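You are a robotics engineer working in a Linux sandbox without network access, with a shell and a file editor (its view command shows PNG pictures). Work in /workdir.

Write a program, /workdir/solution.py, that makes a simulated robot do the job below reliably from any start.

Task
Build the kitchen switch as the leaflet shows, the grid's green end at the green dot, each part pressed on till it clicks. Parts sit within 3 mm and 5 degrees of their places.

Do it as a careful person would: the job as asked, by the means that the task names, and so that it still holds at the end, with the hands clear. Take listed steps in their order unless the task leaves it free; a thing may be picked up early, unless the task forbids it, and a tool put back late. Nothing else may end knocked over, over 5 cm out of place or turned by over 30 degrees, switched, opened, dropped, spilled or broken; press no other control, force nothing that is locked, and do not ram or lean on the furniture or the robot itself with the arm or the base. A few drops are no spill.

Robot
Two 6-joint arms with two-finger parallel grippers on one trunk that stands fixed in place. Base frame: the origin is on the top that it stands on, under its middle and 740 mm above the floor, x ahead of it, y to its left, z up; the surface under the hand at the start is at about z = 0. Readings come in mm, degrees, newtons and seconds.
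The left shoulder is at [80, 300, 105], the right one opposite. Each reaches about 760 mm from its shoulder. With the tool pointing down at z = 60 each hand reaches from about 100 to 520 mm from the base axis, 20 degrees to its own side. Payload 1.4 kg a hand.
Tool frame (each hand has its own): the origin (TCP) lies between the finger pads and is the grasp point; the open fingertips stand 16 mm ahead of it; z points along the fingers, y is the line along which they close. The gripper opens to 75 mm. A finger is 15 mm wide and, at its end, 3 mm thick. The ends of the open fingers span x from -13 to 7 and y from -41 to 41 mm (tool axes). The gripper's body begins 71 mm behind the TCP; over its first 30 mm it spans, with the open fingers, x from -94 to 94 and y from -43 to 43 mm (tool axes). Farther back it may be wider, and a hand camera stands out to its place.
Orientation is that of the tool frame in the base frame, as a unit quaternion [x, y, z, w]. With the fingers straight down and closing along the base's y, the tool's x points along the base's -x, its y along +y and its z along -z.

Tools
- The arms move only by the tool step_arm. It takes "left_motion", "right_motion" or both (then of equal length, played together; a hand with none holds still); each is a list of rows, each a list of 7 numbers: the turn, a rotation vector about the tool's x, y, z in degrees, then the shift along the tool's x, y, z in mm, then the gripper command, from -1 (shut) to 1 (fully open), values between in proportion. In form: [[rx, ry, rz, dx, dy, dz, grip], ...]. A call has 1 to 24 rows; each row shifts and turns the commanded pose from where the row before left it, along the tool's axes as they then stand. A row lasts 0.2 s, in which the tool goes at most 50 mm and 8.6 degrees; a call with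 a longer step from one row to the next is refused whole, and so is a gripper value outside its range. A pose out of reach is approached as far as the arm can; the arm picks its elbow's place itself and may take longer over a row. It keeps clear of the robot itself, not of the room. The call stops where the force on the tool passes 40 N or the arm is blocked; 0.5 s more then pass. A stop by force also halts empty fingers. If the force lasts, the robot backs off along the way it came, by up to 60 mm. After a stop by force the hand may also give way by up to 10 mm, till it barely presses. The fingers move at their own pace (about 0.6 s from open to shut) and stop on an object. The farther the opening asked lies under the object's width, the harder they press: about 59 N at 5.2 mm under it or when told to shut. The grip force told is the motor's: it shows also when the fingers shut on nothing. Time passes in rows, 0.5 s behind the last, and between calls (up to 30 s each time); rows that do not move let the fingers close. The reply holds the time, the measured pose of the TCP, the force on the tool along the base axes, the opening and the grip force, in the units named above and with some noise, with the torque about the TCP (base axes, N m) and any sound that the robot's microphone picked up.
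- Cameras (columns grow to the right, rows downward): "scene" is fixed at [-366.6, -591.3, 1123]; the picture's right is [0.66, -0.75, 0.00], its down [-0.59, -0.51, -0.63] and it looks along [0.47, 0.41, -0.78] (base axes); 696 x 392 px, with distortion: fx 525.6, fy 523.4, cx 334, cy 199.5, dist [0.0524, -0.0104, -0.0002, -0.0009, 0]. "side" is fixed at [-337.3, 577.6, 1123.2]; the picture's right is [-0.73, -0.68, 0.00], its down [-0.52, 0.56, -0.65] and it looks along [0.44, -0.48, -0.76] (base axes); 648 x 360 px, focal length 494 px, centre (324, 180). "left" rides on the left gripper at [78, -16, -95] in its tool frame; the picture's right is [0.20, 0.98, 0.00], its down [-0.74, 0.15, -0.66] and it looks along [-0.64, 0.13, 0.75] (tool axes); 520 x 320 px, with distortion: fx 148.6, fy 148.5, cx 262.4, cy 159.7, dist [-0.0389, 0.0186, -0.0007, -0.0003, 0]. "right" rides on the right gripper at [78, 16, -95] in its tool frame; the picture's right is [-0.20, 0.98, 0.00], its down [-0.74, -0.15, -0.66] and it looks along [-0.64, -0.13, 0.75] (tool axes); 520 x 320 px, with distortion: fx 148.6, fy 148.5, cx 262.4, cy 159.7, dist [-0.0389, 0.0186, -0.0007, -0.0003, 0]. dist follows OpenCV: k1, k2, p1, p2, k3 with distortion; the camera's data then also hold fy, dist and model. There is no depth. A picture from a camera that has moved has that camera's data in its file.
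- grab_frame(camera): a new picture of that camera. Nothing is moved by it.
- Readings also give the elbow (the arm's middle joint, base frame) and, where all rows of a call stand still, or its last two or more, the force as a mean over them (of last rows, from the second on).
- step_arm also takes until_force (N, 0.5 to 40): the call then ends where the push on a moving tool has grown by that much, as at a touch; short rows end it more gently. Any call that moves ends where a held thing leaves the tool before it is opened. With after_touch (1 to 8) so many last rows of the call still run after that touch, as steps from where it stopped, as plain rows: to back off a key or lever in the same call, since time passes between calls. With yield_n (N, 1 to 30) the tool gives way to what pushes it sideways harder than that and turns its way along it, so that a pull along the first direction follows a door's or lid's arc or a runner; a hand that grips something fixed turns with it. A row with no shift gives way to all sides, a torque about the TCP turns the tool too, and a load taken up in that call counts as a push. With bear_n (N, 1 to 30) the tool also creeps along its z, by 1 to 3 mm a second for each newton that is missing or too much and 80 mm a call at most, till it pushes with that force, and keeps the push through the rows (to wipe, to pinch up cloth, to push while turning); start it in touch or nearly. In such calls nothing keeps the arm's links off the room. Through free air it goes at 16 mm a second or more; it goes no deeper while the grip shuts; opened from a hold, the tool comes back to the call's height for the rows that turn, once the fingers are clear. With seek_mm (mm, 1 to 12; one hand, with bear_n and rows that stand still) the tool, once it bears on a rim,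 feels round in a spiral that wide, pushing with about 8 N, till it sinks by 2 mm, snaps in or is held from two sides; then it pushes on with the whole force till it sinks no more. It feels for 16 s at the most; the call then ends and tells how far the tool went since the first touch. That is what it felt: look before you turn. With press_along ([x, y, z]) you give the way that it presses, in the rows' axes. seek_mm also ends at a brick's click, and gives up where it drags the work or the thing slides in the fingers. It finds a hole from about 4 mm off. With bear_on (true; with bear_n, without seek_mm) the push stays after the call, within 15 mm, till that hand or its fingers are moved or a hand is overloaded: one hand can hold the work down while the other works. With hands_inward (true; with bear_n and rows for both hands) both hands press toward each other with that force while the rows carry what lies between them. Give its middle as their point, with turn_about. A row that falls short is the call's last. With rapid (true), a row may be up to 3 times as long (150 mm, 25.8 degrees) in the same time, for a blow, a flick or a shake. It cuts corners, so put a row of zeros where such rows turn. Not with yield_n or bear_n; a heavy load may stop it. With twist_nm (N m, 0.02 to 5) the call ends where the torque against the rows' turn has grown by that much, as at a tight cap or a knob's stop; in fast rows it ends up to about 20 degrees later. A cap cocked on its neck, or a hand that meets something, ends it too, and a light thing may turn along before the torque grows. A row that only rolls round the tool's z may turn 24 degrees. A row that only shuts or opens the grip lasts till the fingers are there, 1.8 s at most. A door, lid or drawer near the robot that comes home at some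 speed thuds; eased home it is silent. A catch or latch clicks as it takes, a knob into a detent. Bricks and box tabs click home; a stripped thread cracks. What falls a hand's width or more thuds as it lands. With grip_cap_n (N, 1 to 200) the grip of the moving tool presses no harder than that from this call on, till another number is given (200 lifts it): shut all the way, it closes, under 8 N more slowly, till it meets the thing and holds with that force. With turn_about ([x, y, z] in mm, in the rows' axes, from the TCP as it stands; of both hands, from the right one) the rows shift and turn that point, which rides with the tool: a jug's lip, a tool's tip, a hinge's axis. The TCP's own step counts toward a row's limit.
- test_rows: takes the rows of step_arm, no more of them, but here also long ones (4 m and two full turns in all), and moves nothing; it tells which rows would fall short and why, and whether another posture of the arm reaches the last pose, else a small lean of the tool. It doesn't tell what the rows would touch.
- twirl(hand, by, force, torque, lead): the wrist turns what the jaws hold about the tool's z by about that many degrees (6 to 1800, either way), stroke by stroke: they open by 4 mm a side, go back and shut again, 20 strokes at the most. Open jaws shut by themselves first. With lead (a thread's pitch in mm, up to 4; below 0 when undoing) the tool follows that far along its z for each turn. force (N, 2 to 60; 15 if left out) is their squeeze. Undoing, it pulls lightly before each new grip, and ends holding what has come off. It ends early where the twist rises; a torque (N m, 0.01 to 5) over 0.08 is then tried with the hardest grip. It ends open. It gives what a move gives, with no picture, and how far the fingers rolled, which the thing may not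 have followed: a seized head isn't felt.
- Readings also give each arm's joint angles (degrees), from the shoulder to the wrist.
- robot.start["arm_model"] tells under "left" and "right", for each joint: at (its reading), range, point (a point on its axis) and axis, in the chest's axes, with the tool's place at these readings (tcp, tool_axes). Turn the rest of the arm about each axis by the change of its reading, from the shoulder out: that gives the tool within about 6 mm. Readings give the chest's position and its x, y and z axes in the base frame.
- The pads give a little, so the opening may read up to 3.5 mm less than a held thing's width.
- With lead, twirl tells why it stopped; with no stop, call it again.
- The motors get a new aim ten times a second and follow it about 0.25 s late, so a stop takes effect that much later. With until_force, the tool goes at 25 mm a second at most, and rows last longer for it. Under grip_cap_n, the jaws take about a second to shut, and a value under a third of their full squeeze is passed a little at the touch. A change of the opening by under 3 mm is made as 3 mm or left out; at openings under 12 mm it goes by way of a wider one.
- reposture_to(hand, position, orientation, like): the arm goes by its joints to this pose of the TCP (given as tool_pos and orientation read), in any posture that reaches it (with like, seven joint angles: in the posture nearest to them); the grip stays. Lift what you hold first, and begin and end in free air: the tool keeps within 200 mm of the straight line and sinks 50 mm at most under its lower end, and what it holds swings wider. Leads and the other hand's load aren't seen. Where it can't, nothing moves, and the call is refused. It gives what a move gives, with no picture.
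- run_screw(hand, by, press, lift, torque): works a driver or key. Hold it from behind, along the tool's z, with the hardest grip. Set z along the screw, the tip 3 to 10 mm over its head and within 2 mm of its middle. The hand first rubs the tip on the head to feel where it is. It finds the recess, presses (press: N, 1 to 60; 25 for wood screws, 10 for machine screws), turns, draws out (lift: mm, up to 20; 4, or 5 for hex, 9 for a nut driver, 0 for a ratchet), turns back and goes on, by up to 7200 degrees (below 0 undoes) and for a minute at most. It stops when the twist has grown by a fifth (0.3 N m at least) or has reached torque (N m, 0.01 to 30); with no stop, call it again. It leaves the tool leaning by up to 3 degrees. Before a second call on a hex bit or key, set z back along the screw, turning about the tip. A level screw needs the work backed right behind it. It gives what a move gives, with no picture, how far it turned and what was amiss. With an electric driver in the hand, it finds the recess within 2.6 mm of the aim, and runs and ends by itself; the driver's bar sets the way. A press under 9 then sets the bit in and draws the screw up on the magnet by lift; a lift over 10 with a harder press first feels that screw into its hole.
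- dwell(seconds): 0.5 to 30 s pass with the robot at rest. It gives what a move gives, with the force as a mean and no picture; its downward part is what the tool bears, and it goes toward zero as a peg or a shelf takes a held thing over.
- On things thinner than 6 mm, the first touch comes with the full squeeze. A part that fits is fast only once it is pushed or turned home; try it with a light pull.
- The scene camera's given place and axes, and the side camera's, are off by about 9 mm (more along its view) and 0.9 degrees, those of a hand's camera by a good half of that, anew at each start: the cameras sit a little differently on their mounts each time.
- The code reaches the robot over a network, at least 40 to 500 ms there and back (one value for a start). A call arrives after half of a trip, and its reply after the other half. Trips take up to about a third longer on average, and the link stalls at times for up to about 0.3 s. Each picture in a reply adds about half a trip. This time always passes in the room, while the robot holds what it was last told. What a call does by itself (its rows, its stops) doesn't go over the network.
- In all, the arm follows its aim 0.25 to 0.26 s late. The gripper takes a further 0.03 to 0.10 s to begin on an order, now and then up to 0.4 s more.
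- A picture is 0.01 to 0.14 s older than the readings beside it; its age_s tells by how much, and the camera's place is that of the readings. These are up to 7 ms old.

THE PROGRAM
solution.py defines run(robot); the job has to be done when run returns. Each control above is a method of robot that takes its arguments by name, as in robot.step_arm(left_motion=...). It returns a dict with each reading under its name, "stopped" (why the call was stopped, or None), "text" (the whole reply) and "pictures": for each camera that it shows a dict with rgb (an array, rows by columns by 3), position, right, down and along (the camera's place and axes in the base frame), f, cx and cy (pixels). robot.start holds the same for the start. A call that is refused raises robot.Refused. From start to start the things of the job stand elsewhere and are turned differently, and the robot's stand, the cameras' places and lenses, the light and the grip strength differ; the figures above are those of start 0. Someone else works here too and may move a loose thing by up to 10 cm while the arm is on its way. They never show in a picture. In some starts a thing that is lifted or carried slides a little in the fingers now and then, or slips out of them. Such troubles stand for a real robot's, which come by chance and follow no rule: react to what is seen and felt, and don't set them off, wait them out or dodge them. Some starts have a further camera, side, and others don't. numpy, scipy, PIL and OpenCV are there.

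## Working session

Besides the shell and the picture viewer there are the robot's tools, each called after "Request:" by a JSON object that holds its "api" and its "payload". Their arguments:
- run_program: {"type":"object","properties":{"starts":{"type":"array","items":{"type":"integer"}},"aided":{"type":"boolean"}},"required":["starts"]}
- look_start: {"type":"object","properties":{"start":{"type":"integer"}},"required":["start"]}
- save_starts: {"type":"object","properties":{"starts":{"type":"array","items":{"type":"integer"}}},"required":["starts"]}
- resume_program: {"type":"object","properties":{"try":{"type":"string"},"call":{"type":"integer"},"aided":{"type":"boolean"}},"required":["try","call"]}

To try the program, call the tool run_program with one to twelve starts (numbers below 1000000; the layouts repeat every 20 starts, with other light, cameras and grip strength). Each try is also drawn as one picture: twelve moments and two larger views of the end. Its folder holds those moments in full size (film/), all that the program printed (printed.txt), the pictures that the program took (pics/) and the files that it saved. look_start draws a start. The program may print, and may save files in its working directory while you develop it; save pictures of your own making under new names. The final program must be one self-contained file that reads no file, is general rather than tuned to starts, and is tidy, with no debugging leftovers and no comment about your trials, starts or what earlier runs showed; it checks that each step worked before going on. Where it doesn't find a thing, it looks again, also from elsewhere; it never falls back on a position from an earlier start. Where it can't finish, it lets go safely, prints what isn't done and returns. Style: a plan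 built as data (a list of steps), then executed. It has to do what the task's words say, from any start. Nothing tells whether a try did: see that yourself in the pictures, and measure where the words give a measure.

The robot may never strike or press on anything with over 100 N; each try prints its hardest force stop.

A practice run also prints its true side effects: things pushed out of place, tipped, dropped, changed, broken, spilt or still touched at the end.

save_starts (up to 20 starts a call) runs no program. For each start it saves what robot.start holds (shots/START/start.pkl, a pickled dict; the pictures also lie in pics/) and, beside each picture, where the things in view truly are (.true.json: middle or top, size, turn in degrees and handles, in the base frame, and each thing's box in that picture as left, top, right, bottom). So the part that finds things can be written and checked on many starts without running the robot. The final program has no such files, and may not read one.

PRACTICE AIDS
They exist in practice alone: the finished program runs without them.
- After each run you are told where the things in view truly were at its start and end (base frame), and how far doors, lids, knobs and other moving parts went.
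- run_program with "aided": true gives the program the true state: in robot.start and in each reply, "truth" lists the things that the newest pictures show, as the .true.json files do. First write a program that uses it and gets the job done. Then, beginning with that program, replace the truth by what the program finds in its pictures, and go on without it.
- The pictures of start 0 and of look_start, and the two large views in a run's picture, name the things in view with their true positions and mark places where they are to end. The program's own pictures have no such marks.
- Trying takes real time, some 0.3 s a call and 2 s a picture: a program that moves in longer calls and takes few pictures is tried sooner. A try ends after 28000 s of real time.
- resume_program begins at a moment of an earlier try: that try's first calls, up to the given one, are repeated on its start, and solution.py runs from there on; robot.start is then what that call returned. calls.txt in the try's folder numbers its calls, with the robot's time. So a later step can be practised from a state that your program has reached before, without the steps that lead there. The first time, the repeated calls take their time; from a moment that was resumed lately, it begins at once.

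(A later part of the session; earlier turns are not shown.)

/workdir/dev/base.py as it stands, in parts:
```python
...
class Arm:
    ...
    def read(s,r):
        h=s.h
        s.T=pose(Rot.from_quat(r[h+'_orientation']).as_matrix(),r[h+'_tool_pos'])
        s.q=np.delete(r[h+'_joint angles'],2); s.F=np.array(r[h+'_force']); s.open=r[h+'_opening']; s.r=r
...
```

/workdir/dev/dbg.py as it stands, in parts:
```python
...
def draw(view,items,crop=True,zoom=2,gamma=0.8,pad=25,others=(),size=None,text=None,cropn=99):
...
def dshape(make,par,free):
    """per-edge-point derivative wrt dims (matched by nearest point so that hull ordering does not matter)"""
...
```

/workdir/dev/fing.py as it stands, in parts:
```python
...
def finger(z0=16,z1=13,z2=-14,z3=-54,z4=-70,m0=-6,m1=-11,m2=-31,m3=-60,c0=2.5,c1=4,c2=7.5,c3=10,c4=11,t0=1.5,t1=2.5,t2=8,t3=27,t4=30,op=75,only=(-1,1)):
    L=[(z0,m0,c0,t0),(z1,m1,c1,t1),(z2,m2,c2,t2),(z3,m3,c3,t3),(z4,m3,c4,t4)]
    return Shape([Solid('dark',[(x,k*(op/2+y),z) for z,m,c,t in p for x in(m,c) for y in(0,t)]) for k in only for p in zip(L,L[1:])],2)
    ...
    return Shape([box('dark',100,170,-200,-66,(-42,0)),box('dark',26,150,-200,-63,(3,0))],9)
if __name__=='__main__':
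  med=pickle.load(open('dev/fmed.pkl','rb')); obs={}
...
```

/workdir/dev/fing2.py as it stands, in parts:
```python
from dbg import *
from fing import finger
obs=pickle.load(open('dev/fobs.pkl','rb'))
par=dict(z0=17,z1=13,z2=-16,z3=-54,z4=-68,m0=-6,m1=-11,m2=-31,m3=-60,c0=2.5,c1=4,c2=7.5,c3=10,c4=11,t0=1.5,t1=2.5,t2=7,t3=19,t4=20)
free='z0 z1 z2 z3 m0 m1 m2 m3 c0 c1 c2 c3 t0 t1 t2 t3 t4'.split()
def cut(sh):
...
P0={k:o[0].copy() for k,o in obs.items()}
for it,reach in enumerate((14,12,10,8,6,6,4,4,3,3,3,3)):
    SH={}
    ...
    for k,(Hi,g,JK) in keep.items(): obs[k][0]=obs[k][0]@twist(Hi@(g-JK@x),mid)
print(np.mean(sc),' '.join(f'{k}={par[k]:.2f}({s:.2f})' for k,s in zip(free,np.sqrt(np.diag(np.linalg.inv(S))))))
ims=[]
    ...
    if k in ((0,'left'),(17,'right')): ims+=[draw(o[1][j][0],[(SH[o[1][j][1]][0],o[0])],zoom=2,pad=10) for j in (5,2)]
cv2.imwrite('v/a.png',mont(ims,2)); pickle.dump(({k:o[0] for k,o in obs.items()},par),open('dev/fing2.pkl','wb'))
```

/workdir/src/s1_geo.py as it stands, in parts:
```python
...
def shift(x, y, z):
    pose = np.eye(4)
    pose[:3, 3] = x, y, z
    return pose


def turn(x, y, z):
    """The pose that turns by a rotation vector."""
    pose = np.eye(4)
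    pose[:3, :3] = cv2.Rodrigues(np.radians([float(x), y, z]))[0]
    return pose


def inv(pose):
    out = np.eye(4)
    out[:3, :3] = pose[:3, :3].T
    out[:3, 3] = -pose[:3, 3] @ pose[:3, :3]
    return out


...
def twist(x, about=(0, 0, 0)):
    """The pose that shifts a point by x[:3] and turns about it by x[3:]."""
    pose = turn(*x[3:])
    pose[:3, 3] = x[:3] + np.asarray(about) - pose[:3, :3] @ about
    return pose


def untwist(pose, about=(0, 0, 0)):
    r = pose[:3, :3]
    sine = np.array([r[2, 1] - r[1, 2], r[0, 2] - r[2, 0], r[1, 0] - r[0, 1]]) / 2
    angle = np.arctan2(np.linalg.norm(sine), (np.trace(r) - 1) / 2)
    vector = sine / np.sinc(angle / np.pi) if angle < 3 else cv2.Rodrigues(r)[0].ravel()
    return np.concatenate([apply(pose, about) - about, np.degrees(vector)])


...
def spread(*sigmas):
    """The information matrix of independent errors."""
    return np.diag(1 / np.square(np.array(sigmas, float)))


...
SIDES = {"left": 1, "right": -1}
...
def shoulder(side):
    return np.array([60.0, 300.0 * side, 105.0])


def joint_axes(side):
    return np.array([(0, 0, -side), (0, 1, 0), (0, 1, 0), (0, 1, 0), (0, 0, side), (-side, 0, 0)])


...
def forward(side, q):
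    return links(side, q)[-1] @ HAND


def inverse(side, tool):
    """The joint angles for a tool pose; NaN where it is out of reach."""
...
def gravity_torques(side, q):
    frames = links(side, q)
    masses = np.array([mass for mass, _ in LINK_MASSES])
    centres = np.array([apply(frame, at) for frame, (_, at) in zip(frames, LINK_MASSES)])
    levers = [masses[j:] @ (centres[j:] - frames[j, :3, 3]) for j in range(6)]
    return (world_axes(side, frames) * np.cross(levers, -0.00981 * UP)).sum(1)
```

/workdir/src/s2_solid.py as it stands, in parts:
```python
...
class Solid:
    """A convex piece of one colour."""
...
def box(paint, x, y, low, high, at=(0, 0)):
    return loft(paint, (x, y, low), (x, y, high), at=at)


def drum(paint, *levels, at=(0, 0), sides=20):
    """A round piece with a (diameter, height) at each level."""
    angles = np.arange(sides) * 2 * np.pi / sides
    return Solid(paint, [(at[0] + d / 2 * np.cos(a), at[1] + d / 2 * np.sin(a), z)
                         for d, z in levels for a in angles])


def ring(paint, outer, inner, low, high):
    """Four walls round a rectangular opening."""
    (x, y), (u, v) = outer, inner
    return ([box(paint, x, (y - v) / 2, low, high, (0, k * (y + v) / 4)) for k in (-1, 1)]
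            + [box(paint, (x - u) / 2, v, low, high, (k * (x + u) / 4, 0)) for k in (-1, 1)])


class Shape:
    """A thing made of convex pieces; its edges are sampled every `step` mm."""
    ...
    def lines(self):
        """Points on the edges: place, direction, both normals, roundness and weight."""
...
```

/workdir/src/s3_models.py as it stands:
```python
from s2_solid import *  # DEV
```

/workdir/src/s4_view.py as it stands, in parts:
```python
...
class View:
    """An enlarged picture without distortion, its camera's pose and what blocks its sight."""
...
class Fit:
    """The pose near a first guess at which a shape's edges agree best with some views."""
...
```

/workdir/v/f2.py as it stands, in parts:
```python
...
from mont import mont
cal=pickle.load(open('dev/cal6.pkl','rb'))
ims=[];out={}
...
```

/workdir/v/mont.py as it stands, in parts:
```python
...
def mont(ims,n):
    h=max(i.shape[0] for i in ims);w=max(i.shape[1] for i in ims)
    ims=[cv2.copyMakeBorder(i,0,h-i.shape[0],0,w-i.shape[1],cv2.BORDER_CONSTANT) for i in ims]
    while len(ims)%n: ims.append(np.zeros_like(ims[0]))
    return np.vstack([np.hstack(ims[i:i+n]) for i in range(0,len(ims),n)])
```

View /workdir/v/a.png

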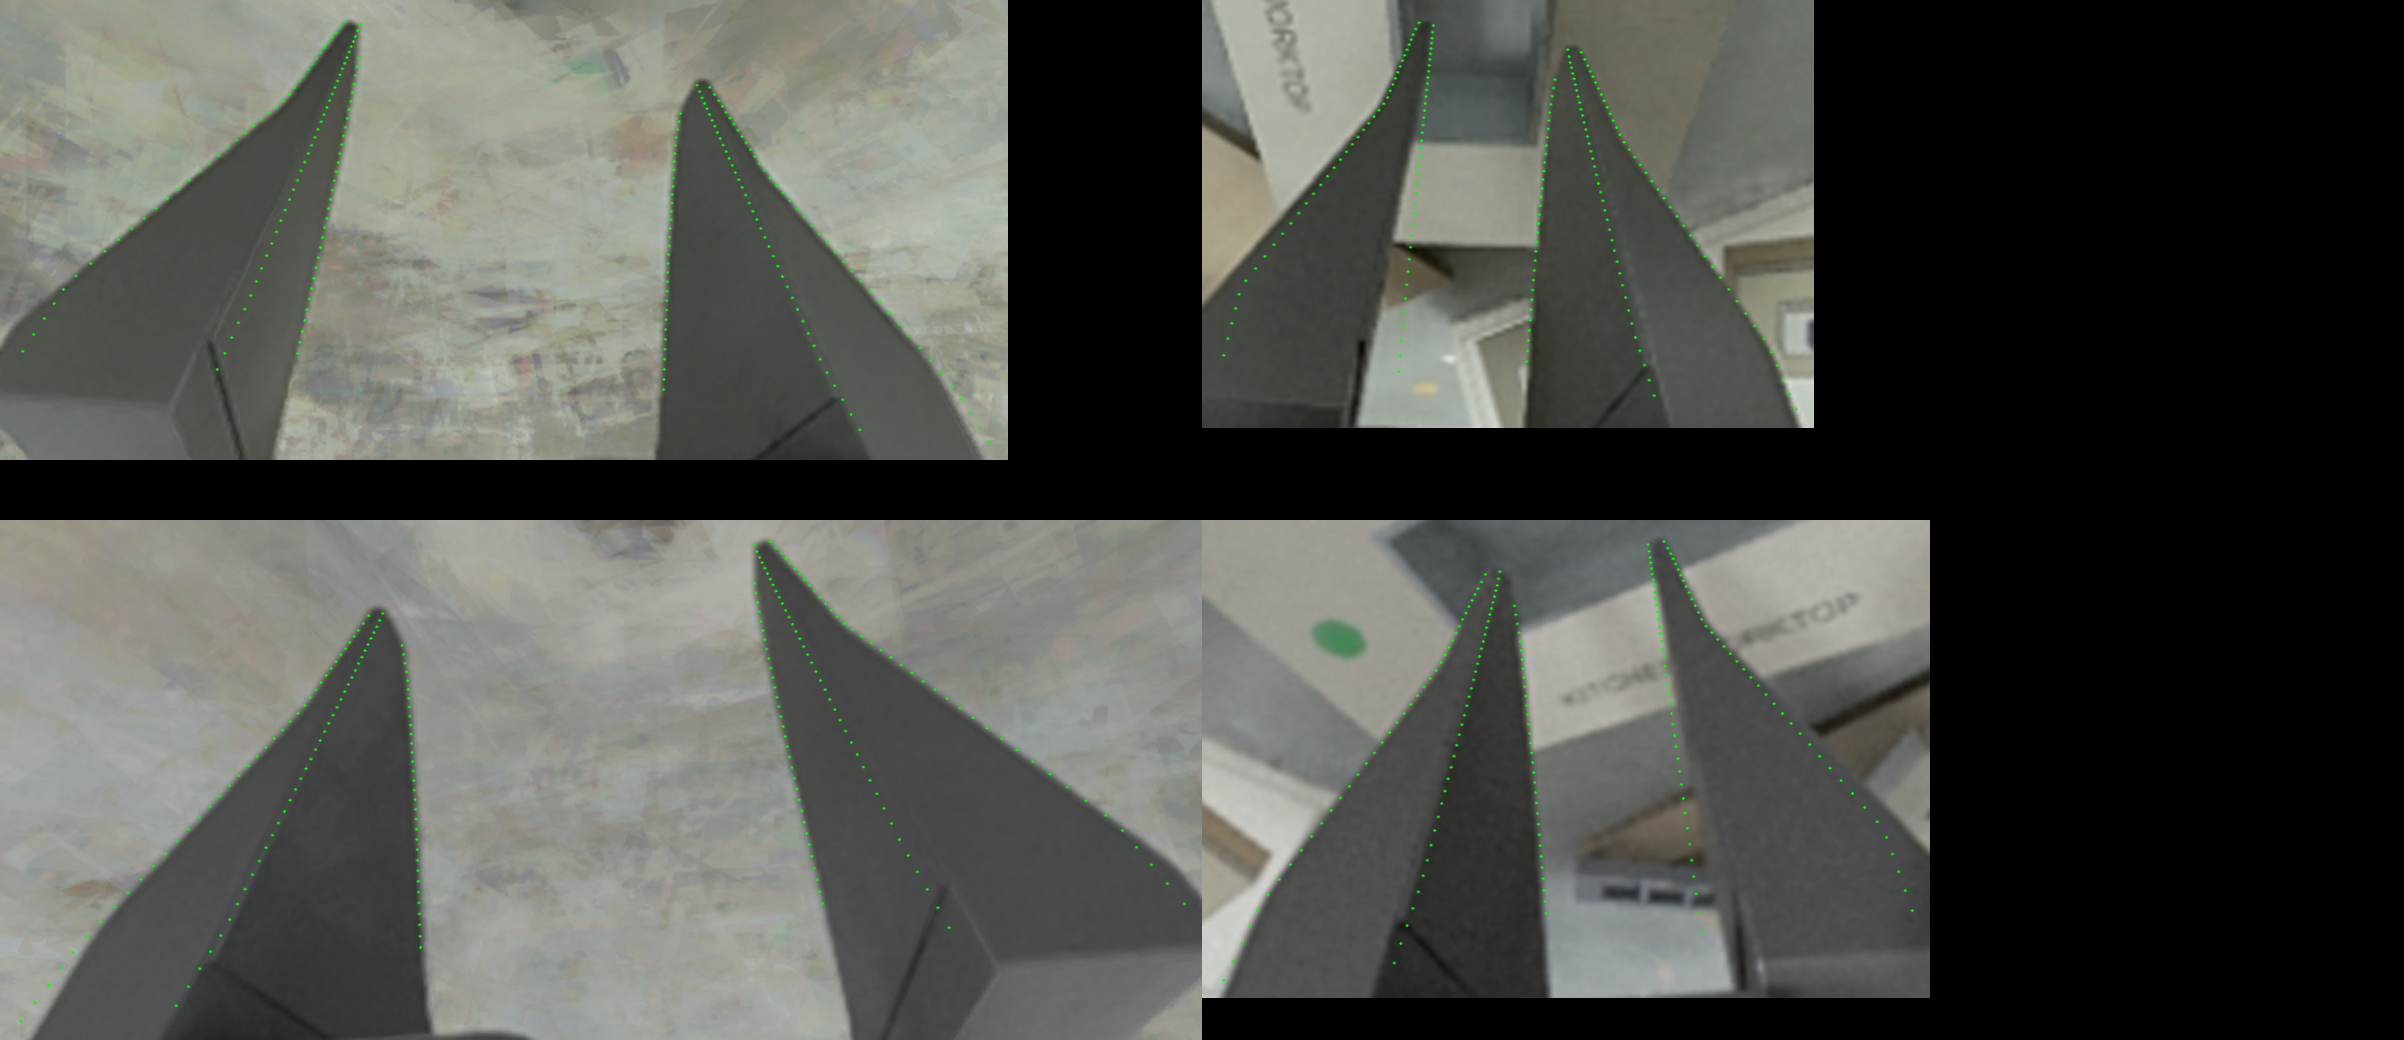

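```bash
cd /workdir; python3 - <<'E'
import re
s=open('dev/fing2.py').read()
s=s.replace("from fing import finger","""def finger(z0,z1,z2,z3,z4,m0,m1,m2,m3,c0,c1,c2,c3,c4,t0,t1,t2,t3,t4,u0,us,op):
    L=[(z0,m0,c0,t0),(z1,m1,c1,t1),(z2,m2,c2,t2),(z3,m3,c3,t3),(z4,m3,c4,t4)]
    return Shape([Solid('dark',[(x,k*(op/2+y),z) for z,m,c,t in p for x in(m,c) for y in(u0+us*(16-z)/70,t)]) for k in (-1,1) for p in zip(L,L[1:])],2)""")
s=s.replace("t2=7,t3=19,t4=20)","t2=8,t3=22,t4=22,u0=0,us=2.5)").replace("t3 t4'.split()","t3 t4 u0 us c4'.split()").replace("(14,12,10,8,6,6,4,4,3,3,3,3)","(14,14,12,12,10,10,8,8,6,6,4,4,3,3,3,3)")
open('dev/fing2.py','w').write(s)
E
python3 dev/fing2.py
```

```text
0.6785144444949198 z0=13.58(1.28) z1=6.76(1.00) z2=-11.22(0.77) z3=-53.26(0.76) m0=-1.69(1.70) m1=-11.38(0.98) m2=-29.56(0.64) m3=-67.97(0.68) c0=5.47(0.66) c1=6.11(0.60) c2=5.76(0.59) c3=5.22(0.59) t0=3.31(0.20) t1=4.12(0.16) t2=7.53(0.09) t3=25.37(0.05) t4=23.80(0.12) u0=-0.88(0.06) us=4.75(0.05) c4=8.54(0.63)
(0, 'left') [ 80.67 -18.93 -88.63] [ 79.95 -19.8  -86.76] [-0.17  0.53  0.14]
(0, 'right') [ 80.67  12.06 -87.98] [ 79.58  12.09 -92.35] [ 0.19  0.75 -0.18]
(8, 'left') [ 71.15 -12.51 -90.83] [ 71.5  -12.41 -86.64] [0.83 0.37 0.19]
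(8, 'right') [ 75.57  16.17 -89.44] [ 75.75  15.11 -92.62] [-0.31  1.06 -0.58]
(12, 'left') [ 74.09 -13.03 -96.96] [ 74.04 -15.19 -97.05] [0.17 0.37 0.2 ]
(12, 'right') [ 77.88  13.33 -95.38] [ 78.33  15.83 -95.74] [-0.42  0.89 -0.73]
(17, 'left') [  79.86  -17.81 -100.59] [  79.81  -18.81 -100.5 ] [0.23 0.4  0.12]
(17, 'right') [ 69.68  16.01 -83.59] [ 69.04  16.79 -82.13] [-0.63  0.35 -0.71]
```

View /workdir/v/a.png

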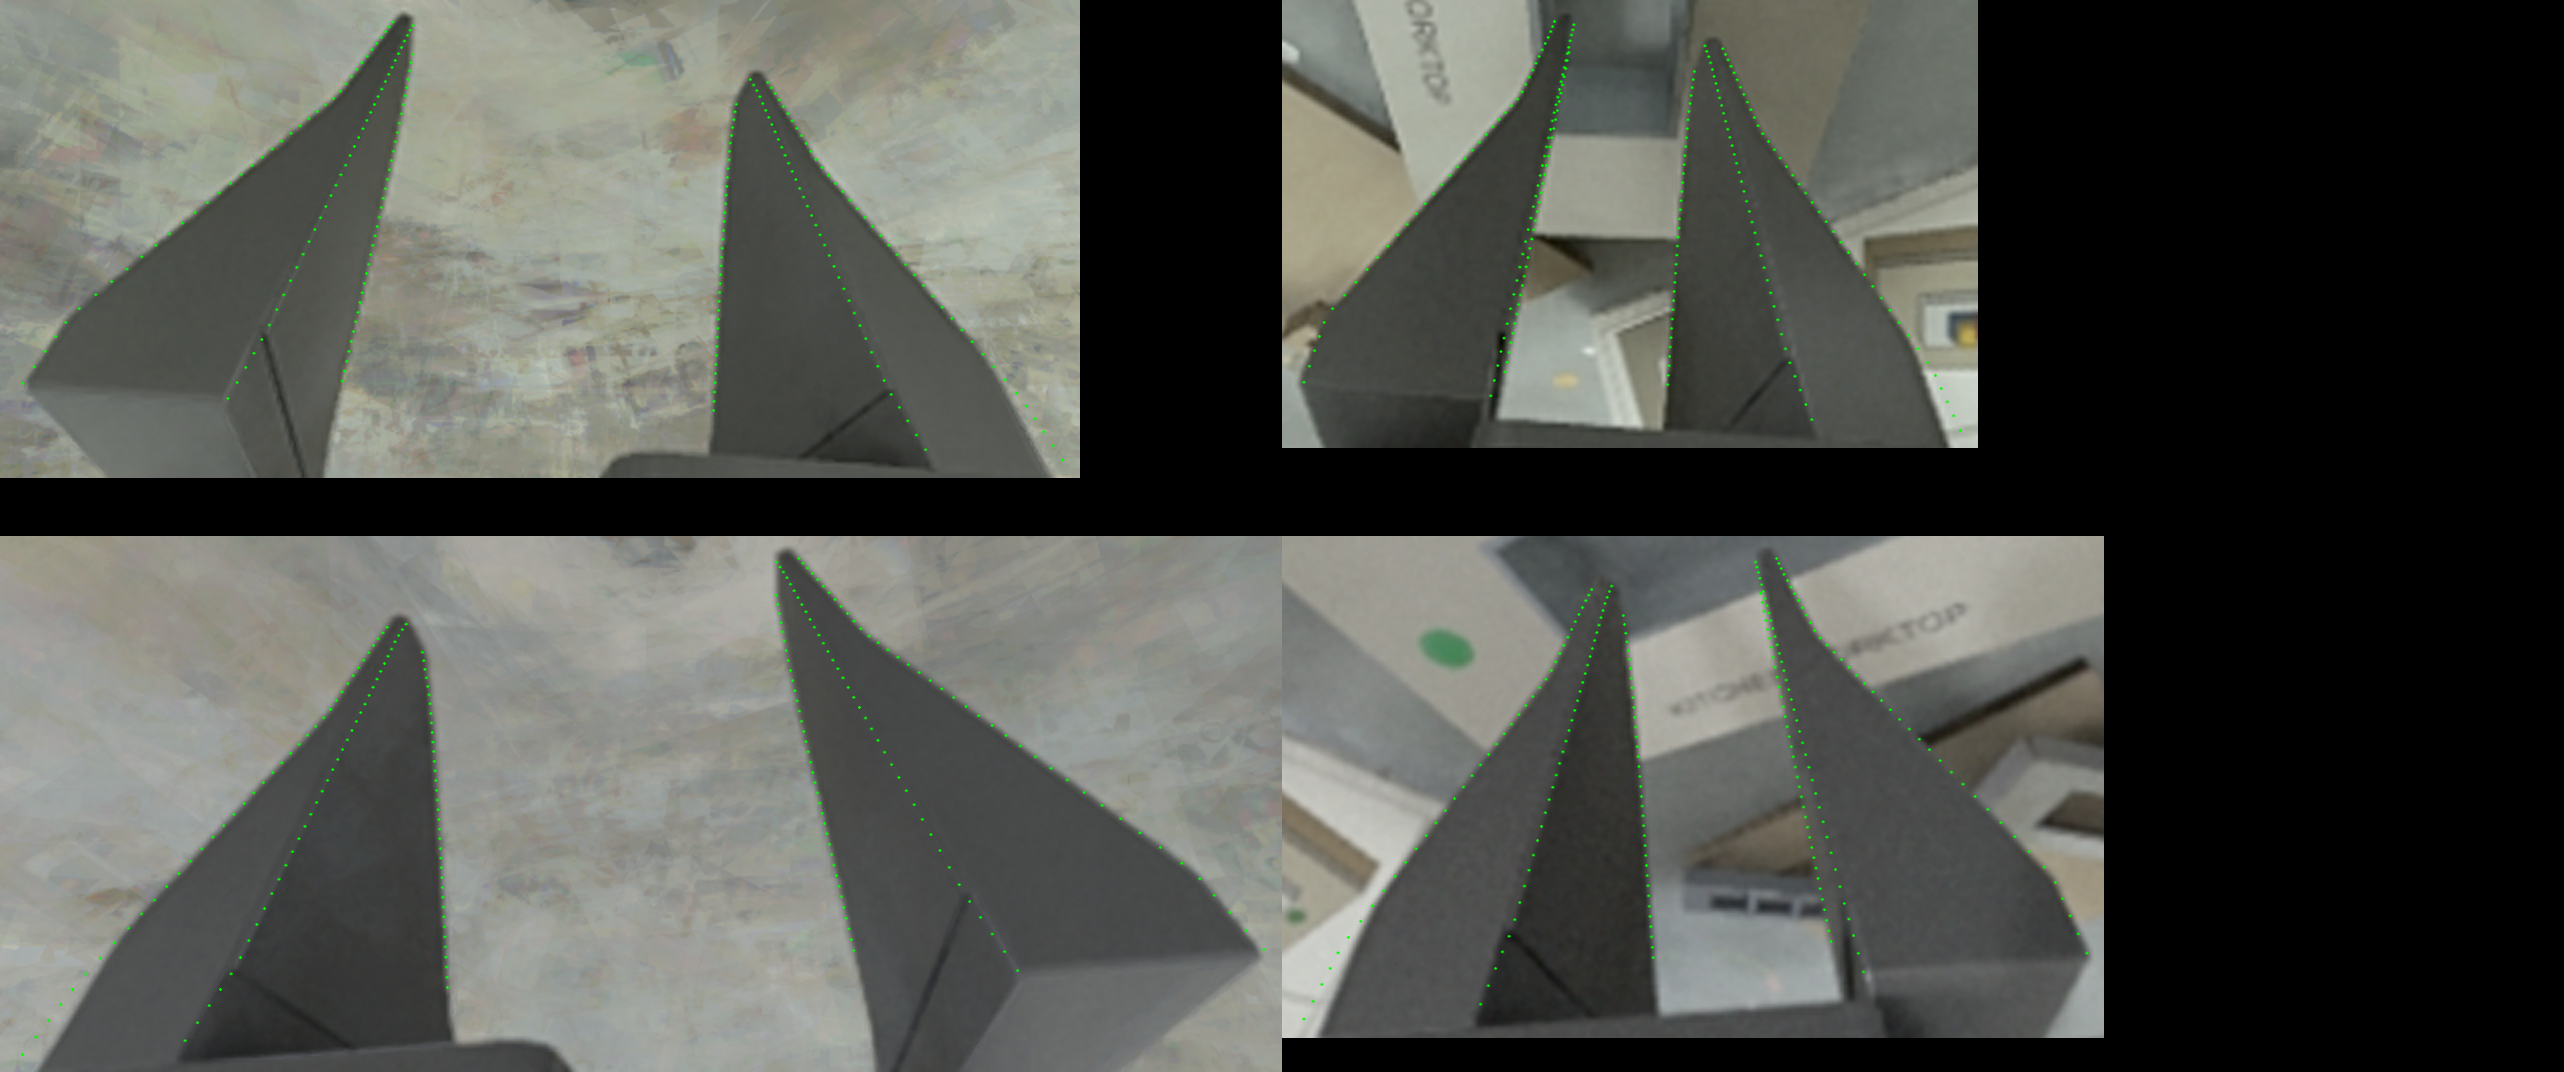

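```bash
cd /workdir
cat > dev/cal9.py <<'E'
from dbg import *
import base
def block(ox=112.2,oy=45.5,ix=106.4,iy=39.4,dx=-92,dd=15,top=31.5,X=230,Y=140,floor=8,rim=45):
    return Shape(ring('beige',(X,Y),(ox,oy),top,45)+ring('wood',(X,Y),(ox,oy),0,top)+ring('grey',(ox,oy),(ix,iy),0,rim)+[box('grey',ix,iy,0,floor),drum('green',(dd,45),(dd,45.1),at=(dx,0))],3)
FP=dict(z0=15.5,z1=6.8,z2=-11.2,z3=-53.3,m0=-1,m1=-11.4,m2=-29.6,m3=-68,c0=5.8,c3=5.5,t0=3.1,t1=4.1,t2=7.5,t3=25.4,u0=-.88,us=4.75)
def finger(z0,z1,z2,z3,m0,m1,m2,m3,c0,c3,t0,t1,t2,t3,u0,us,op):
    L=[(z,m,c0+(c3-c0)*(16-z)/70,t) for z,m,t in[(z0,m0,t0),(z1,m1,t1),(z2,m2,t2),(z3,m3,t3)]]
    return Shape([Solid('dark',[(x,k*(op/2+y),z) for z,m,c,t in p for x in(m,c) for y in(u0+us*(16-z)/70,t)]) for k in (-1,1) for p in zip(L,L[1:])],2)
def cut(sh):
    P,D=sh.lines[:2]; k=((P[:,0]>-5)|(P[:,2]>-36))&((abs(D[:,2])>.3)|(P[:,2]>12)); sh.lines=[a[k] for a in sh.lines]; return sh
@lru_cache(99)
def blind(op):
    return Shape([Solid('dark',[(x,k*(op/2+y),z) for z,m,t in p for x in(m,8) for y in(-2,t)]) for k in(-1,1) for p in(((18,-9,5),(-11,-33,10)),((-11,-33,10),(-53,-72,29),(-80,-95,29)))]+[box('dark',100,150,-200,-69,(-42,0))],9)
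MOUNT={'left':shift(78,-16,-94.5)@turn(-34.35,-28,74.7),'right':shift(78,16,-94.5)@turn(-29.5,-36.3,96.85)}
def load(s):
    log,tr=pickle.load(open(f'/workdir/runs/005_start{s}/log.pkl','rb')); prev={}
    for e in log:
        h=e['h']; sd=SIDES[h]; e['q']=q=(e['q']+inverse(sd,e['T']))/2; e['g']=gravity_torques(sd,q); e['qc']=inverse(sd,e['cmd'])
        d=q-prev.get(h,(q,0))[0]; e['sg']=np.where(abs(d)>0.3,np.sign(d),prev.get(h,(q,0))[1]); prev[h]=(q,e['sg']); e['dq']=d
    return log,tr
if __name__=='__main__':
  import cal6
  old=pickle.load(open('dev/cal6.pkl','rb')); fp=pickle.load(open('dev/fing2.pkl','rb'))[0]; out={}; obs=[]
  B=block()
  for s in (0,8,12,17):
    log,tr=load(s)
    for h in SIDES:
      x,TB,_=old[s,h]; E=[e for e in log if e['h']==h and e['tag']=='cal']
      for i,e in enumerate(E):
        v=View(e['p'],cal6.cam(x,e),[(blind(75),fp[s,h])])
        f=max((Fit(B,TB@shift(a,b,0),[v],spread(3,3,3,1,1,1),(6,4,3,3),centre=TB) for a,b in[(0,0),(2.5,0),(-2.5,0),(0,2.5),(0,-2.5)]),key=lambda f:f.score)
        obs.append([v,f.pose,(s,h,i)])
  par=dict(ox=112.2,oy=45.5,ix=106.4,iy=39.4,dx=-92,dd=15,top=31.5,Y=140,floor=8,rim=45.01); free=list(par)
  for it in range(5):
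    B,K_=dshape(block,par,free); S=np.eye(len(free))/2**2; b=np.zeros(len(free)); sc=[]
    for o in obs:
      f=Fit(B,o[1],[o[0]],spread(3,3,3,1,1,1),(4,3)); o[1]=f.pose; m=f.matches[0]; sc.append(f.score); K=K_(m); w=m.trust; J=m.slopes
      Hi=np.linalg.inv(m.information+np.eye(6)*1e-3); JK=J.T@(K*w[:,None]); S+=K.T@(K*w[:,None])-JK.T@Hi@JK; b+=K.T@(w*m.misses)-JK.T@Hi@(J.T@(w*m.misses))
      out[o[2]]=(inv(o[0].pose)@f.pose,m.information,f.score)
    for k,dx in zip(free,np.linalg.solve(S,b)): par[k]+=dx
    print(np.mean(sc),' '.join(f'{k}={par[k]:.2f}' for k in free))
  print(np.sort(sc)[:20]); pickle.dump(out,open('dev/cal9.pkl','wb'))
  cv2.imwrite('v/a.png',mont([draw(o[0],[(B,o[1])],size=620,pad=8) for o in obs[3::27]],3))
E
time python3 dev/cal9.py
```

```text
0.6369177806378137 ox=111.89 oy=45.52 ix=106.31 iy=39.54 dx=-91.97 dd=15.41 top=31.87 Y=139.94 floor=7.99 rim=45.03
0.6445629149781875 ox=111.76 oy=45.53 ix=106.27 iy=39.58 dx=-91.97 dd=15.52 top=31.97 Y=139.96 floor=8.05 rim=45.04
0.6457618737403152 ox=111.72 oy=45.54 ix=106.26 iy=39.59 dx=-91.97 dd=15.54 top=32.01 Y=139.97 floor=8.14 rim=45.03
0.645815656098143 ox=111.70 oy=45.55 ix=106.24 iy=39.60 dx=-91.96 dd=15.54 top=32.04 Y=139.98 floor=8.25 rim=45.02
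0.6461742297089292 ox=111.68 oy=45.55 ix=106.23 iy=39.60 dx=-91.96 dd=15.54 top=32.08 Y=139.99 floor=8.38 rim=45.03
[0.46 0.48 0.49 0.49 0.5  0.5  0.52 0.52 0.52 0.52 0.52 0.52 0.52 0.53 0.53 0.53 0.54 0.54 0.54 0.55]
real	0m20.252s
user	0m21.639s
sys	0m0.515s
```

View /workdir/v/a.png

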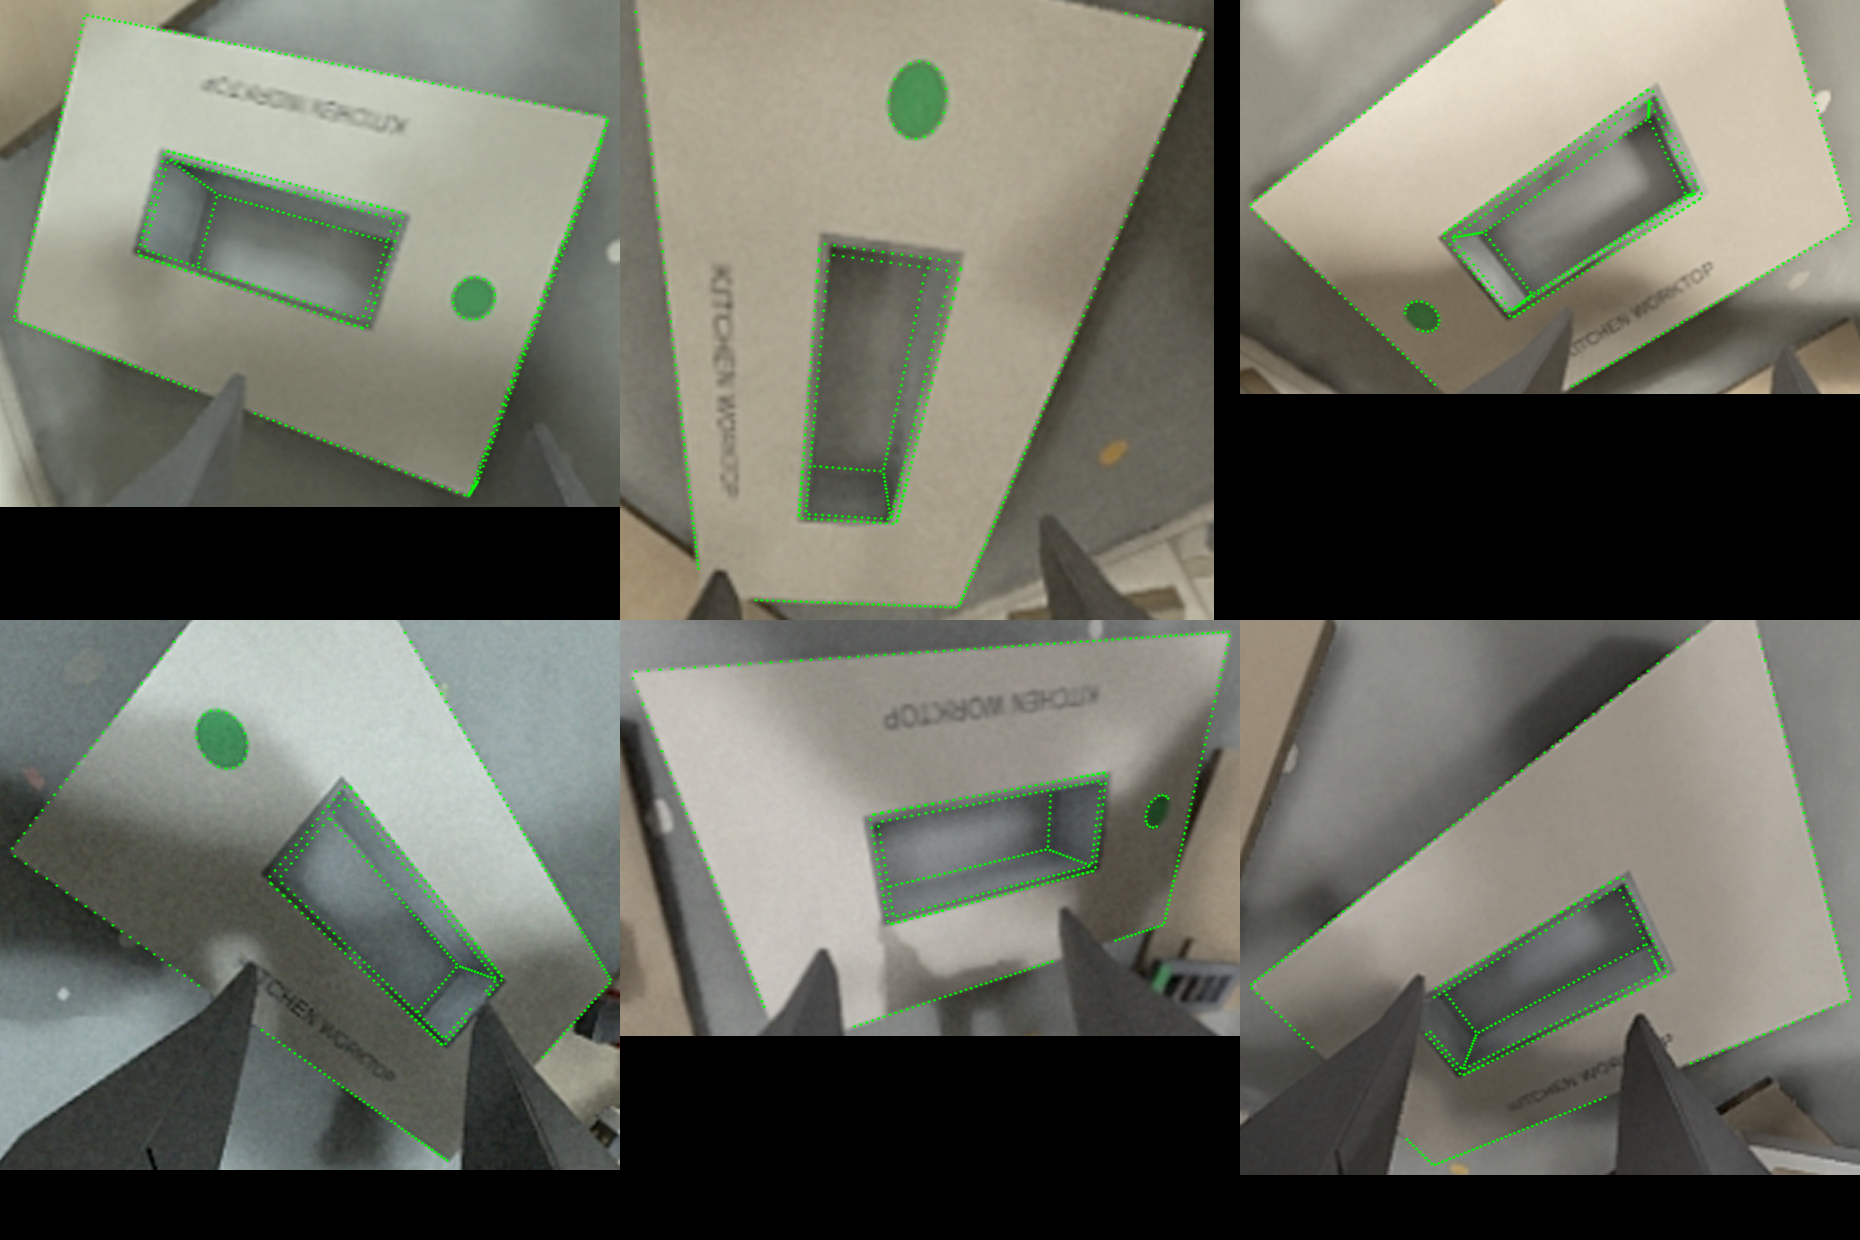

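```bash
cd /workdir; sed -i 's/ox=112.2,oy=45.5,ix=106.4,iy=39.4/ox=117.5,oy=45.55,ix=111.6,iy=39.6/g; s/dd=15,top=31.5/dd=15.6,top=32/g' dev/cal9.py; python3 dev/cal9.py | tail -3
cat > dev/cal10.py <<'E'
from cal9 import *
from scipy.optimize import least_squares
res=pickle.load(open('dev/cal9.pkl','rb')); fp,_=pickle.load(open('dev/fing2.pkl','rb')); obs=pickle.load(open('dev/fobs.pkl','rb'))
mid=np.array([0,0,22.5]); DB=np.array([.3,1,1,.8,.75,.6])
def sq(H,S): 
    S=np.diag(np.array(S)**2); return np.linalg.cholesky(np.linalg.inv(np.linalg.inv(H+1e-4*np.eye(6))+S)).T
def tool(x,e,mode):
    d={0:0*e['sg'],1:e['sg'],2:np.clip((e['qc']-e['q'])/DB,-1.5,1.5),3:e['sg']}[mode]
    return forward(SIDES[e['h']],e['q']+x[:6]+x[6:12]*e['g']+x[12:18]*d+(mode==3)*x[24:30]*np.tanh(e['g']/.05)*[0,0,0,0,1,1])
def mount(x,h): return twist(x[18:24],MOUNT[h][:3,3])@MOUNT[h]
if __name__=='__main__':
 out={}
 for s in (0,8,12,17):
  log,tr=load(s); b=tr['switch mounting block']; TB=shift(*b['centre'][:2],0)@turn(0,0,b['yaw'])
  for h in SIDES:
    E=[e for e in log if e['h']==h and e['tag']=='cal']; W=[sq(res[s,h,i][1],[.25,.25,.25,.08,.08,.08]) for i in range(20)]
    for mode in (0,1,2,3):
      def r(x,show=False):
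        B=TB@shift(*x[30:32],0)@turn(0,0,x[32]); M=mount(x,h)
        o=[untwist(inv(res[s,h,i][0])@inv(tool(x,e,mode)@M)@B,mid) for i,e in enumerate(E)]
        return np.array(o) if show else np.r_[np.concatenate([w@a for w,a in zip(W,o)]),x[:6]/3,x[6:12]/.6,x[12:18]/.3,x[18:21]/6,x[21:24]/.7,x[24:30]/.3,x[30:]/.3]
      sol=least_squares(r,np.zeros(33),loss='soft_l1',f_scale=2); x=sol.x; o=r(x,True); print(s,h,mode,'cost %.1f'%sol.cost,np.sqrt((o**2).mean(0)),'' if mode<1 else f'k {x[6:12]} d {x[12:18]}', x[28:30] if mode==3 else '')
      out[s,h,mode]=x
    print('    off',x[:6],'mount',x[18:24],'finger-vs-cal',untwist(mount(x,h)@fp[s,h]))
 pickle.dump(out,open('dev/cal10.pkl','wb'))
E
python3 dev/cal10.py
```

```text
0.6822046729965059 ox=117.63 oy=45.60 ix=111.53 iy=39.64 dx=-91.94 dd=15.53 top=32.18 Y=140.06 floor=8.71 rim=44.96
0.6821658138561302 ox=117.63 oy=45.60 ix=111.53 iy=39.64 dx=-91.94 dd=15.54 top=32.18 Y=140.06 floor=8.97 rim=44.96
[0.47 0.49 0.5  0.51 0.52 0.52 0.53 0.53 0.53 0.53 0.54 0.54 0.55 0.55 0.55 0.56 0.56 0.56 0.56 0.57]
0 left 0 cost 229.5 [0.36 0.82 0.67 0.34 0.26 0.19]  
0 left 1 cost 169.3 [0.49 0.56 0.43 0.34 0.25 0.13] k [-0.    0.03  0.25  0.24  0.66 -0.21] d [-0.11  0.03  0.12  0.07  0.03 -0.06] 
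0 left 2 cost 152.8 [0.4  0.43 0.44 0.35 0.26 0.11] k [ 0.    0.05  0.27  0.21  0.7  -0.28] d [-0.1  -0.05  0.01 -0.01  0.   -0.04] 
0 left 3 cost 158.5 [0.47 0.44 0.47 0.33 0.25 0.12] k [-0.    0.04  0.26  0.3   0.15 -0.04] d [-0.11  0.03  0.12  0.08  0.02 -0.06] [ 0.16 -0.18]
    off [-0.8  -0.15 -1.34  0.83 -0.46  0.62] mount [ 2.36 -3.77  6.88 -0.19  0.47  0.06] finger-vs-cal [-0.41 -1.02  0.96  0.09 -0.06  0.03]
0 right 0 cost 216.5 [0.99 0.37 0.47 0.23 0.2  0.18]  
0 right 1 cost 170.1 [0.67 0.37 0.38 0.23 0.21 0.13] k [-0.    0.08 -0.09  0.27  0.29 -0.26] d [-0.14 -0.07 -0.03 -0.   -0.01 -0.05] 
0 right 2 cost 155.1 [0.55 0.36 0.37 0.23 0.21 0.11] k [-0.    0.08 -0.06  0.28  0.18 -0.18] d [-0.12 -0.06 -0.04 -0.02 -0.03 -0.03] 
0 right 3 cost 157.0 [0.58 0.38 0.39 0.22 0.21 0.12] k [ 0.    0.09 -0.11  0.3  -0.47 -0.04] d [-0.13 -0.07 -0.03  0.   -0.02 -0.07] [ 0.21 -0.21]
    off [ 2.54 -1.18  1.8  -2.95  4.22  2.33] mount [ 2.75 -2.76  3.93  0.14  0.36  0.21] finger-vs-cal [-0.34  0.56 -3.07  0.02 -0.33  0.42]
8 left 0 cost 340.4 [0.79 0.89 1.01 0.5  0.26 0.22]  
8 left 1 cost 241.7 [0.54 0.56 0.92 0.48 0.25 0.13] k [-0.    0.01 -0.05  0.51  0.55 -0.16] d [-0.2  -0.    0.04 -0.09 -0.1  -0.02] 
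8 left 2 cost 250.2 [0.56 0.59 0.93 0.48 0.25 0.14] k [ 0.    0.02 -0.05  0.48  0.55 -0.2 ] d [-0.13 -0.01  0.06 -0.07 -0.07 -0.  ] 
8 left 3 cost 238.1 [0.53 0.54 0.88 0.48 0.25 0.13] k [ 0.    0.01 -0.04  0.54  0.24 -0.03] d [-0.19  0.    0.05 -0.08 -0.09 -0.02] [ 0.09 -0.13]
    off [-2.03  0.95 -0.43  2.5  -2.14 -0.68] mount [-6.35  2.23  6.21  0.96  0.19 -0.01] finger-vs-cal [ 0.18 -1.28  2.3   0.14 -0.22 -0.17]
8 right 0 cost 318.0 [1.06 0.47 0.86 0.45 0.28 0.21]  
8 right 1 cost 276.5 [0.85 0.36 0.8  0.46 0.3  0.17] k [ 0.    0.08 -0.45  0.81  0.37 -0.29] d [-0.14 -0.11 -0.08 -0.02 -0.04 -0.03] 
8 right 2 cost 268.1 [0.81 0.32 0.76 0.46 0.3  0.16] k [ 0.    0.07 -0.35  0.76  0.22 -0.21] d [-0.11 -0.09 -0.08 -0.03 -0.05 -0.02] 
8 right 3 cost 269.7 [0.82 0.38 0.82 0.46 0.29 0.16] k [-0.    0.08 -0.47  0.82 -0.15 -0.06] d [-0.16 -0.12 -0.08 -0.02 -0.07 -0.08] [ 0.12 -0.33]
    off [ 0.19 -0.98  4.14 -2.05 -0.45  0.72] mount [-2.99  2.64  2.82 -0.31  0.94 -0.05] finger-vs-cal [-0.6   1.41 -2.49  0.09 -0.16  0.69]
12 left 0 cost 324.0 [0.85 0.98 0.56 0.48 0.25 0.24]  
12 left 1 cost 256.3 [0.7  0.72 0.6  0.44 0.22 0.14] k [-0.    0.01 -0.16  0.5   0.74 -0.47] d [-0.19 -0.09 -0.04 -0.09 -0.1   0.01] 
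12 left 2 cost 252.7 [0.64 0.72 0.6  0.44 0.22 0.18] k [ 0.    0.04 -0.15  0.53  0.63 -0.48] d [-0.13 -0.13 -0.06 -0.11 -0.06  0.03] 
12 left 3 cost 245.7 [0.65 0.69 0.58 0.44 0.23 0.14] k [-0.    0.01 -0.17  0.54  0.17 -0.05] d [-0.19 -0.07 -0.04 -0.1  -0.09  0.01] [ 0.19 -0.27]
    off [-1.24  0.04  1.48 -0.68 -3.2  -2.57] mount [-4.03  1.59 -2.53  0.06  0.01  0.1 ] finger-vs-cal [-0.68 -1.08 -0.54 -0.1  -0.34 -0.1 ]
12 right 0 cost 281.1 [0.49 0.96 0.8  0.39 0.25 0.2 ]  
12 right 1 cost 207.8 [0.36 0.66 0.59 0.43 0.22 0.14] k [-0.    0.06 -0.22  1.01  0.69 -0.15] d [-0.16 -0.13 -0.05 -0.04 -0.06 -0.07] 
12 right 2 cost 201.2 [0.43 0.67 0.54 0.43 0.2  0.13] k [ 0.    0.09 -0.03  0.86  0.44 -0.01] d [-0.14 -0.12 -0.06 -0.02 -0.09 -0.06] 
12 right 3 cost 202.3 [0.41 0.59 0.58 0.41 0.22 0.14] k [-0.    0.07 -0.24  1.06  0.1  -0.03] d [-0.17 -0.14 -0.06 -0.04 -0.06 -0.08] [ 0.13 -0.15]
    off [-1.73 -0.05  1.63  0.39 -2.88 -2.  ] mount [-0.05 -0.49 -0.55 -0.33  0.47 -0.09] finger-vs-cal [-0.48  1.17 -0.26  0.09 -0.42  0.62]
17 left 0 cost 341.5 [0.82 0.82 1.08 0.42 0.32 0.22]  
17 left 1 cost 275.0 [0.68 0.44 0.95 0.4  0.37 0.14] k [ 0.    0.09  0.22  0.18  0.3  -0.2 ] d [-0.15 -0.1  -0.05 -0.01 -0.09 -0.02] 
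17 left 2 cost 331.9 [0.83 0.84 1.11 0.42 0.3  0.2 ] k [ 0.    0.11  0.14  0.31  0.23 -0.09] d [-0.01 -0.08 -0.03  0.03 -0.02 -0.06] 
17 left 3 cost 269.9 [0.6  0.44 0.99 0.39 0.37 0.14] k [-0.    0.09  0.22  0.21 -0.02 -0.04] d [-0.15 -0.1  -0.04 -0.01 -0.1  -0.04] [ 0.11 -0.22]
    off [ 2.1  -1.18 -0.18 -2.89  2.92 -0.11] mount [ 1.74 -3.29 -7.06  0.32  0.08  0.09] finger-vs-cal [-0.69 -1.52 -1.41  0.05 -0.33 -0.03]
17 right 0 cost 204.3 [0.91 0.56 0.56 0.2  0.14 0.18]  
17 right 1 cost 126.6 [0.47 0.55 0.48 0.19 0.14 0.12] k [-0.   -0.02  0.18  0.2   0.08 -0.36] d [-0.2  -0.07  0.   -0.01 -0.07 -0.03] 
17 right 2 cost 121.3 [0.35 0.55 0.45 0.2  0.15 0.11] k [-0.   -0.04  0.19  0.23 -0.14 -0.33] d [-0.14 -0.07 -0.04 -0.01 -0.09 -0.02] 
17 right 3 cost 121.9 [0.45 0.57 0.5  0.17 0.13 0.1 ] k [-0.   -0.01  0.18  0.2  -0.11 -0.06] d [-0.21 -0.07  0.   -0.01 -0.08 -0.06] [ 0.06 -0.34]
    off [ 0.02  0.75 -1.47  1.09  2.21 -1.45] mount [-8.14  1.5  11.75 -0.66  0.02 -0.15] finger-vs-cal [-0.01  0.71  0.53  0.   -0.26  0.64]
```

```bash
cd /workdir; cat > dev/cal11.py <<'E'
from cal10 import *
X=pickle.load(open('dev/cal10.pkl','rb'))
def fk2(sd,q,P):
    origins = (shoulder(sd), (20, 0, 0), (0, 0, UPPER_ARM), FOREARM, (WRIST, 0, 0), (0, 0, 0)); T=np.eye(4)
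    for o,ax,a,p in zip(origins,joint_axes(sd),q-np.array([0,0,90,0,90,0]),P): T=T@shift(*o)@twist(p)@turn(*ax*a)
    return T@HAND
for s,h in ((8,'left'),(8,'right'),(12,'left'),(17,'left'),(0,'right')):
    log,tr=load(s); b=tr['switch mounting block']; TB=shift(*b['centre'][:2],0)@turn(0,0,b['yaw'])
    E=[e for e in log if e['h']==h and e['tag']=='cal']; W=[sq(res[s,h,i][1],[.25,.25,.25,.08,.08,.08]) for i in range(20)]
    print(s,h,'pred sd',np.median([np.sqrt(np.diag(np.linalg.inv(res[s,h,i][1]))) for i in range(20)],0))
    def r(x,show=False):
        B=TB@shift(*x[30:32],0)@turn(0,0,x[32]); M=mount(x,h)
        o=[untwist(inv(res[s,h,i][0])@inv(fk2(SIDES[h],e['q']+x[:6]+x[6:12]*e['g']+x[12:18]*e['sg']+x[24:30]*np.tanh(e['g']/.05)*[0,0,0,0,1,1],x[33:].reshape(6,6))@M)@B,mid) for i,e in enumerate(E)]
        return np.array(o) if show else np.r_[np.concatenate([w@a for w,a in zip(W,o)]),x[:6]/3,x[6:12]/.6,x[12:18]/.3,x[18:21]/6,x[21:24]/.7,x[24:30]/.3,x[30:33]/.3,x[33:]/np.tile([2,2,2,.7,.7,.7],6)]
    sol=least_squares(r,np.r_[X[s,h,3],np.zeros(36)],loss='soft_l1',f_scale=2,max_nfev=15); x=sol.x; o=r(x,True); print('  cost %.1f'%sol.cost,np.sqrt((o**2).mean(0)),x[6:12],x[18:24]); print(x[33:].reshape(6,6))
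E
python3 dev/cal11.py
```

```text
8 left pred sd [0.06 0.06 0.09 0.09 0.08 0.04]
  cost 97.6 [0.27 0.39 0.43 0.29 0.19 0.1 ] [ 0.    0.02 -0.04  0.54 -0.35 -0.04] [-7.17  3.19  4.01  0.94  0.38 -0.08]
[[ 3.12  2.26 -0.48  1.3  -0.35  0.08]
 [ 1.48 -0.6  -0.54 -0.25 -0.02  0.1 ]
 [-0.06 -0.6  -0.67  0.12  0.01  0.21]
 [-0.3  -0.6   0.11  0.27  0.11 -0.15]
 [ 0.1  -0.6   0.35  0.02  0.16 -0.13]
 [ 0.43  0.    0.35 -0.01  0.04 -0.13]]
8 right pred sd [0.05 0.05 0.08 0.09 0.06 0.04]
  cost 88.7 [0.36 0.21 0.25 0.31 0.17 0.08] [ 0.   -0.02 -0.23  0.39 -0.33 -0.06] [-3.55  1.37  1.89 -0.44  1.16  0.02]
[[-0.16 -2.77  0.54 -1.26 -0.21 -0.02]
 [-1.86  0.84  0.49 -0.35  0.01 -0.06]
 [-0.1   0.84  0.07 -0.3   0.07 -0.07]
 [-0.68  0.84 -0.43 -0.01 -0.07  0.12]
 [-0.46  0.84 -0.83 -0.36 -0.21  0.08]
 [ 0.21  0.74 -0.83  0.08  0.    0.08]]
12 left pred sd [0.06 0.06 0.09 0.09 0.07 0.04]
  cost 112.7 [0.4  0.47 0.48 0.23 0.18 0.14] [-0.   -0.03 -0.22  0.55  0.41 -0.05] [-3.85  2.58 -2.82  0.17  0.04  0.04]
[[-1.18  0.17 -0.19  0.44 -0.81  0.06]
 [-0.58  0.13 -0.17  0.16  0.05  0.06]
 [ 0.    0.13  0.37 -0.04  0.05  0.06]
 [-0.34  0.13 -0.23 -0.   -0.02 -0.14]
 [ 0.94  0.13 -1.04 -0.3  -0.19 -0.16]
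 [-0.3   0.11 -1.04  0.1  -0.03 -0.16]]
17 left pred sd [0.06 0.05 0.1  0.11 0.08 0.04]
  cost 70.5 [0.26 0.21 0.34 0.2  0.11 0.09] [ 0.    0.01 -0.24  0.76  0.32  0.  ] [ 1.72 -1.75 -5.73  0.43  0.23  0.01]
[[-5.02  0.16  0.22 -0.09 -1.39 -0.06]
 [-1.14 -0.07  0.29  0.13  0.06 -0.06]
 [-0.01 -0.07 -0.93  0.16  0.07 -0.1 ]
 [ 1.09 -0.07 -0.11 -0.09 -0.13 -0.22]
 [-1.97 -0.07 -1.09 -0.05 -0.3   0.11]
 [-0.58 -0.4  -1.08 -0.04 -0.08  0.11]]
0 right pred sd [0.06 0.05 0.08 0.08 0.06 0.04]
  cost 63.3 [0.46 0.2  0.18 0.17 0.09 0.08] [ 0.    0.08 -0.17  0.51 -0.18 -0.02] [ 2.13 -3.4   3.37  0.06  0.47  0.24]
[[-4.8   1.37  0.37 -0.23 -0.58  0.08]
 [-0.3   0.31  0.41 -0.15 -0.04  0.06]
 [-0.22  0.31 -2.05  0.1   0.09 -0.12]
 [ 0.13  0.31 -0.39  0.11 -0.13 -0.25]
 [-1.05  0.31 -0.08 -0.59 -0.14 -0.16]
 [ 0.36  0.02 -0.07  0.13 -0.07 -0.16]]
```

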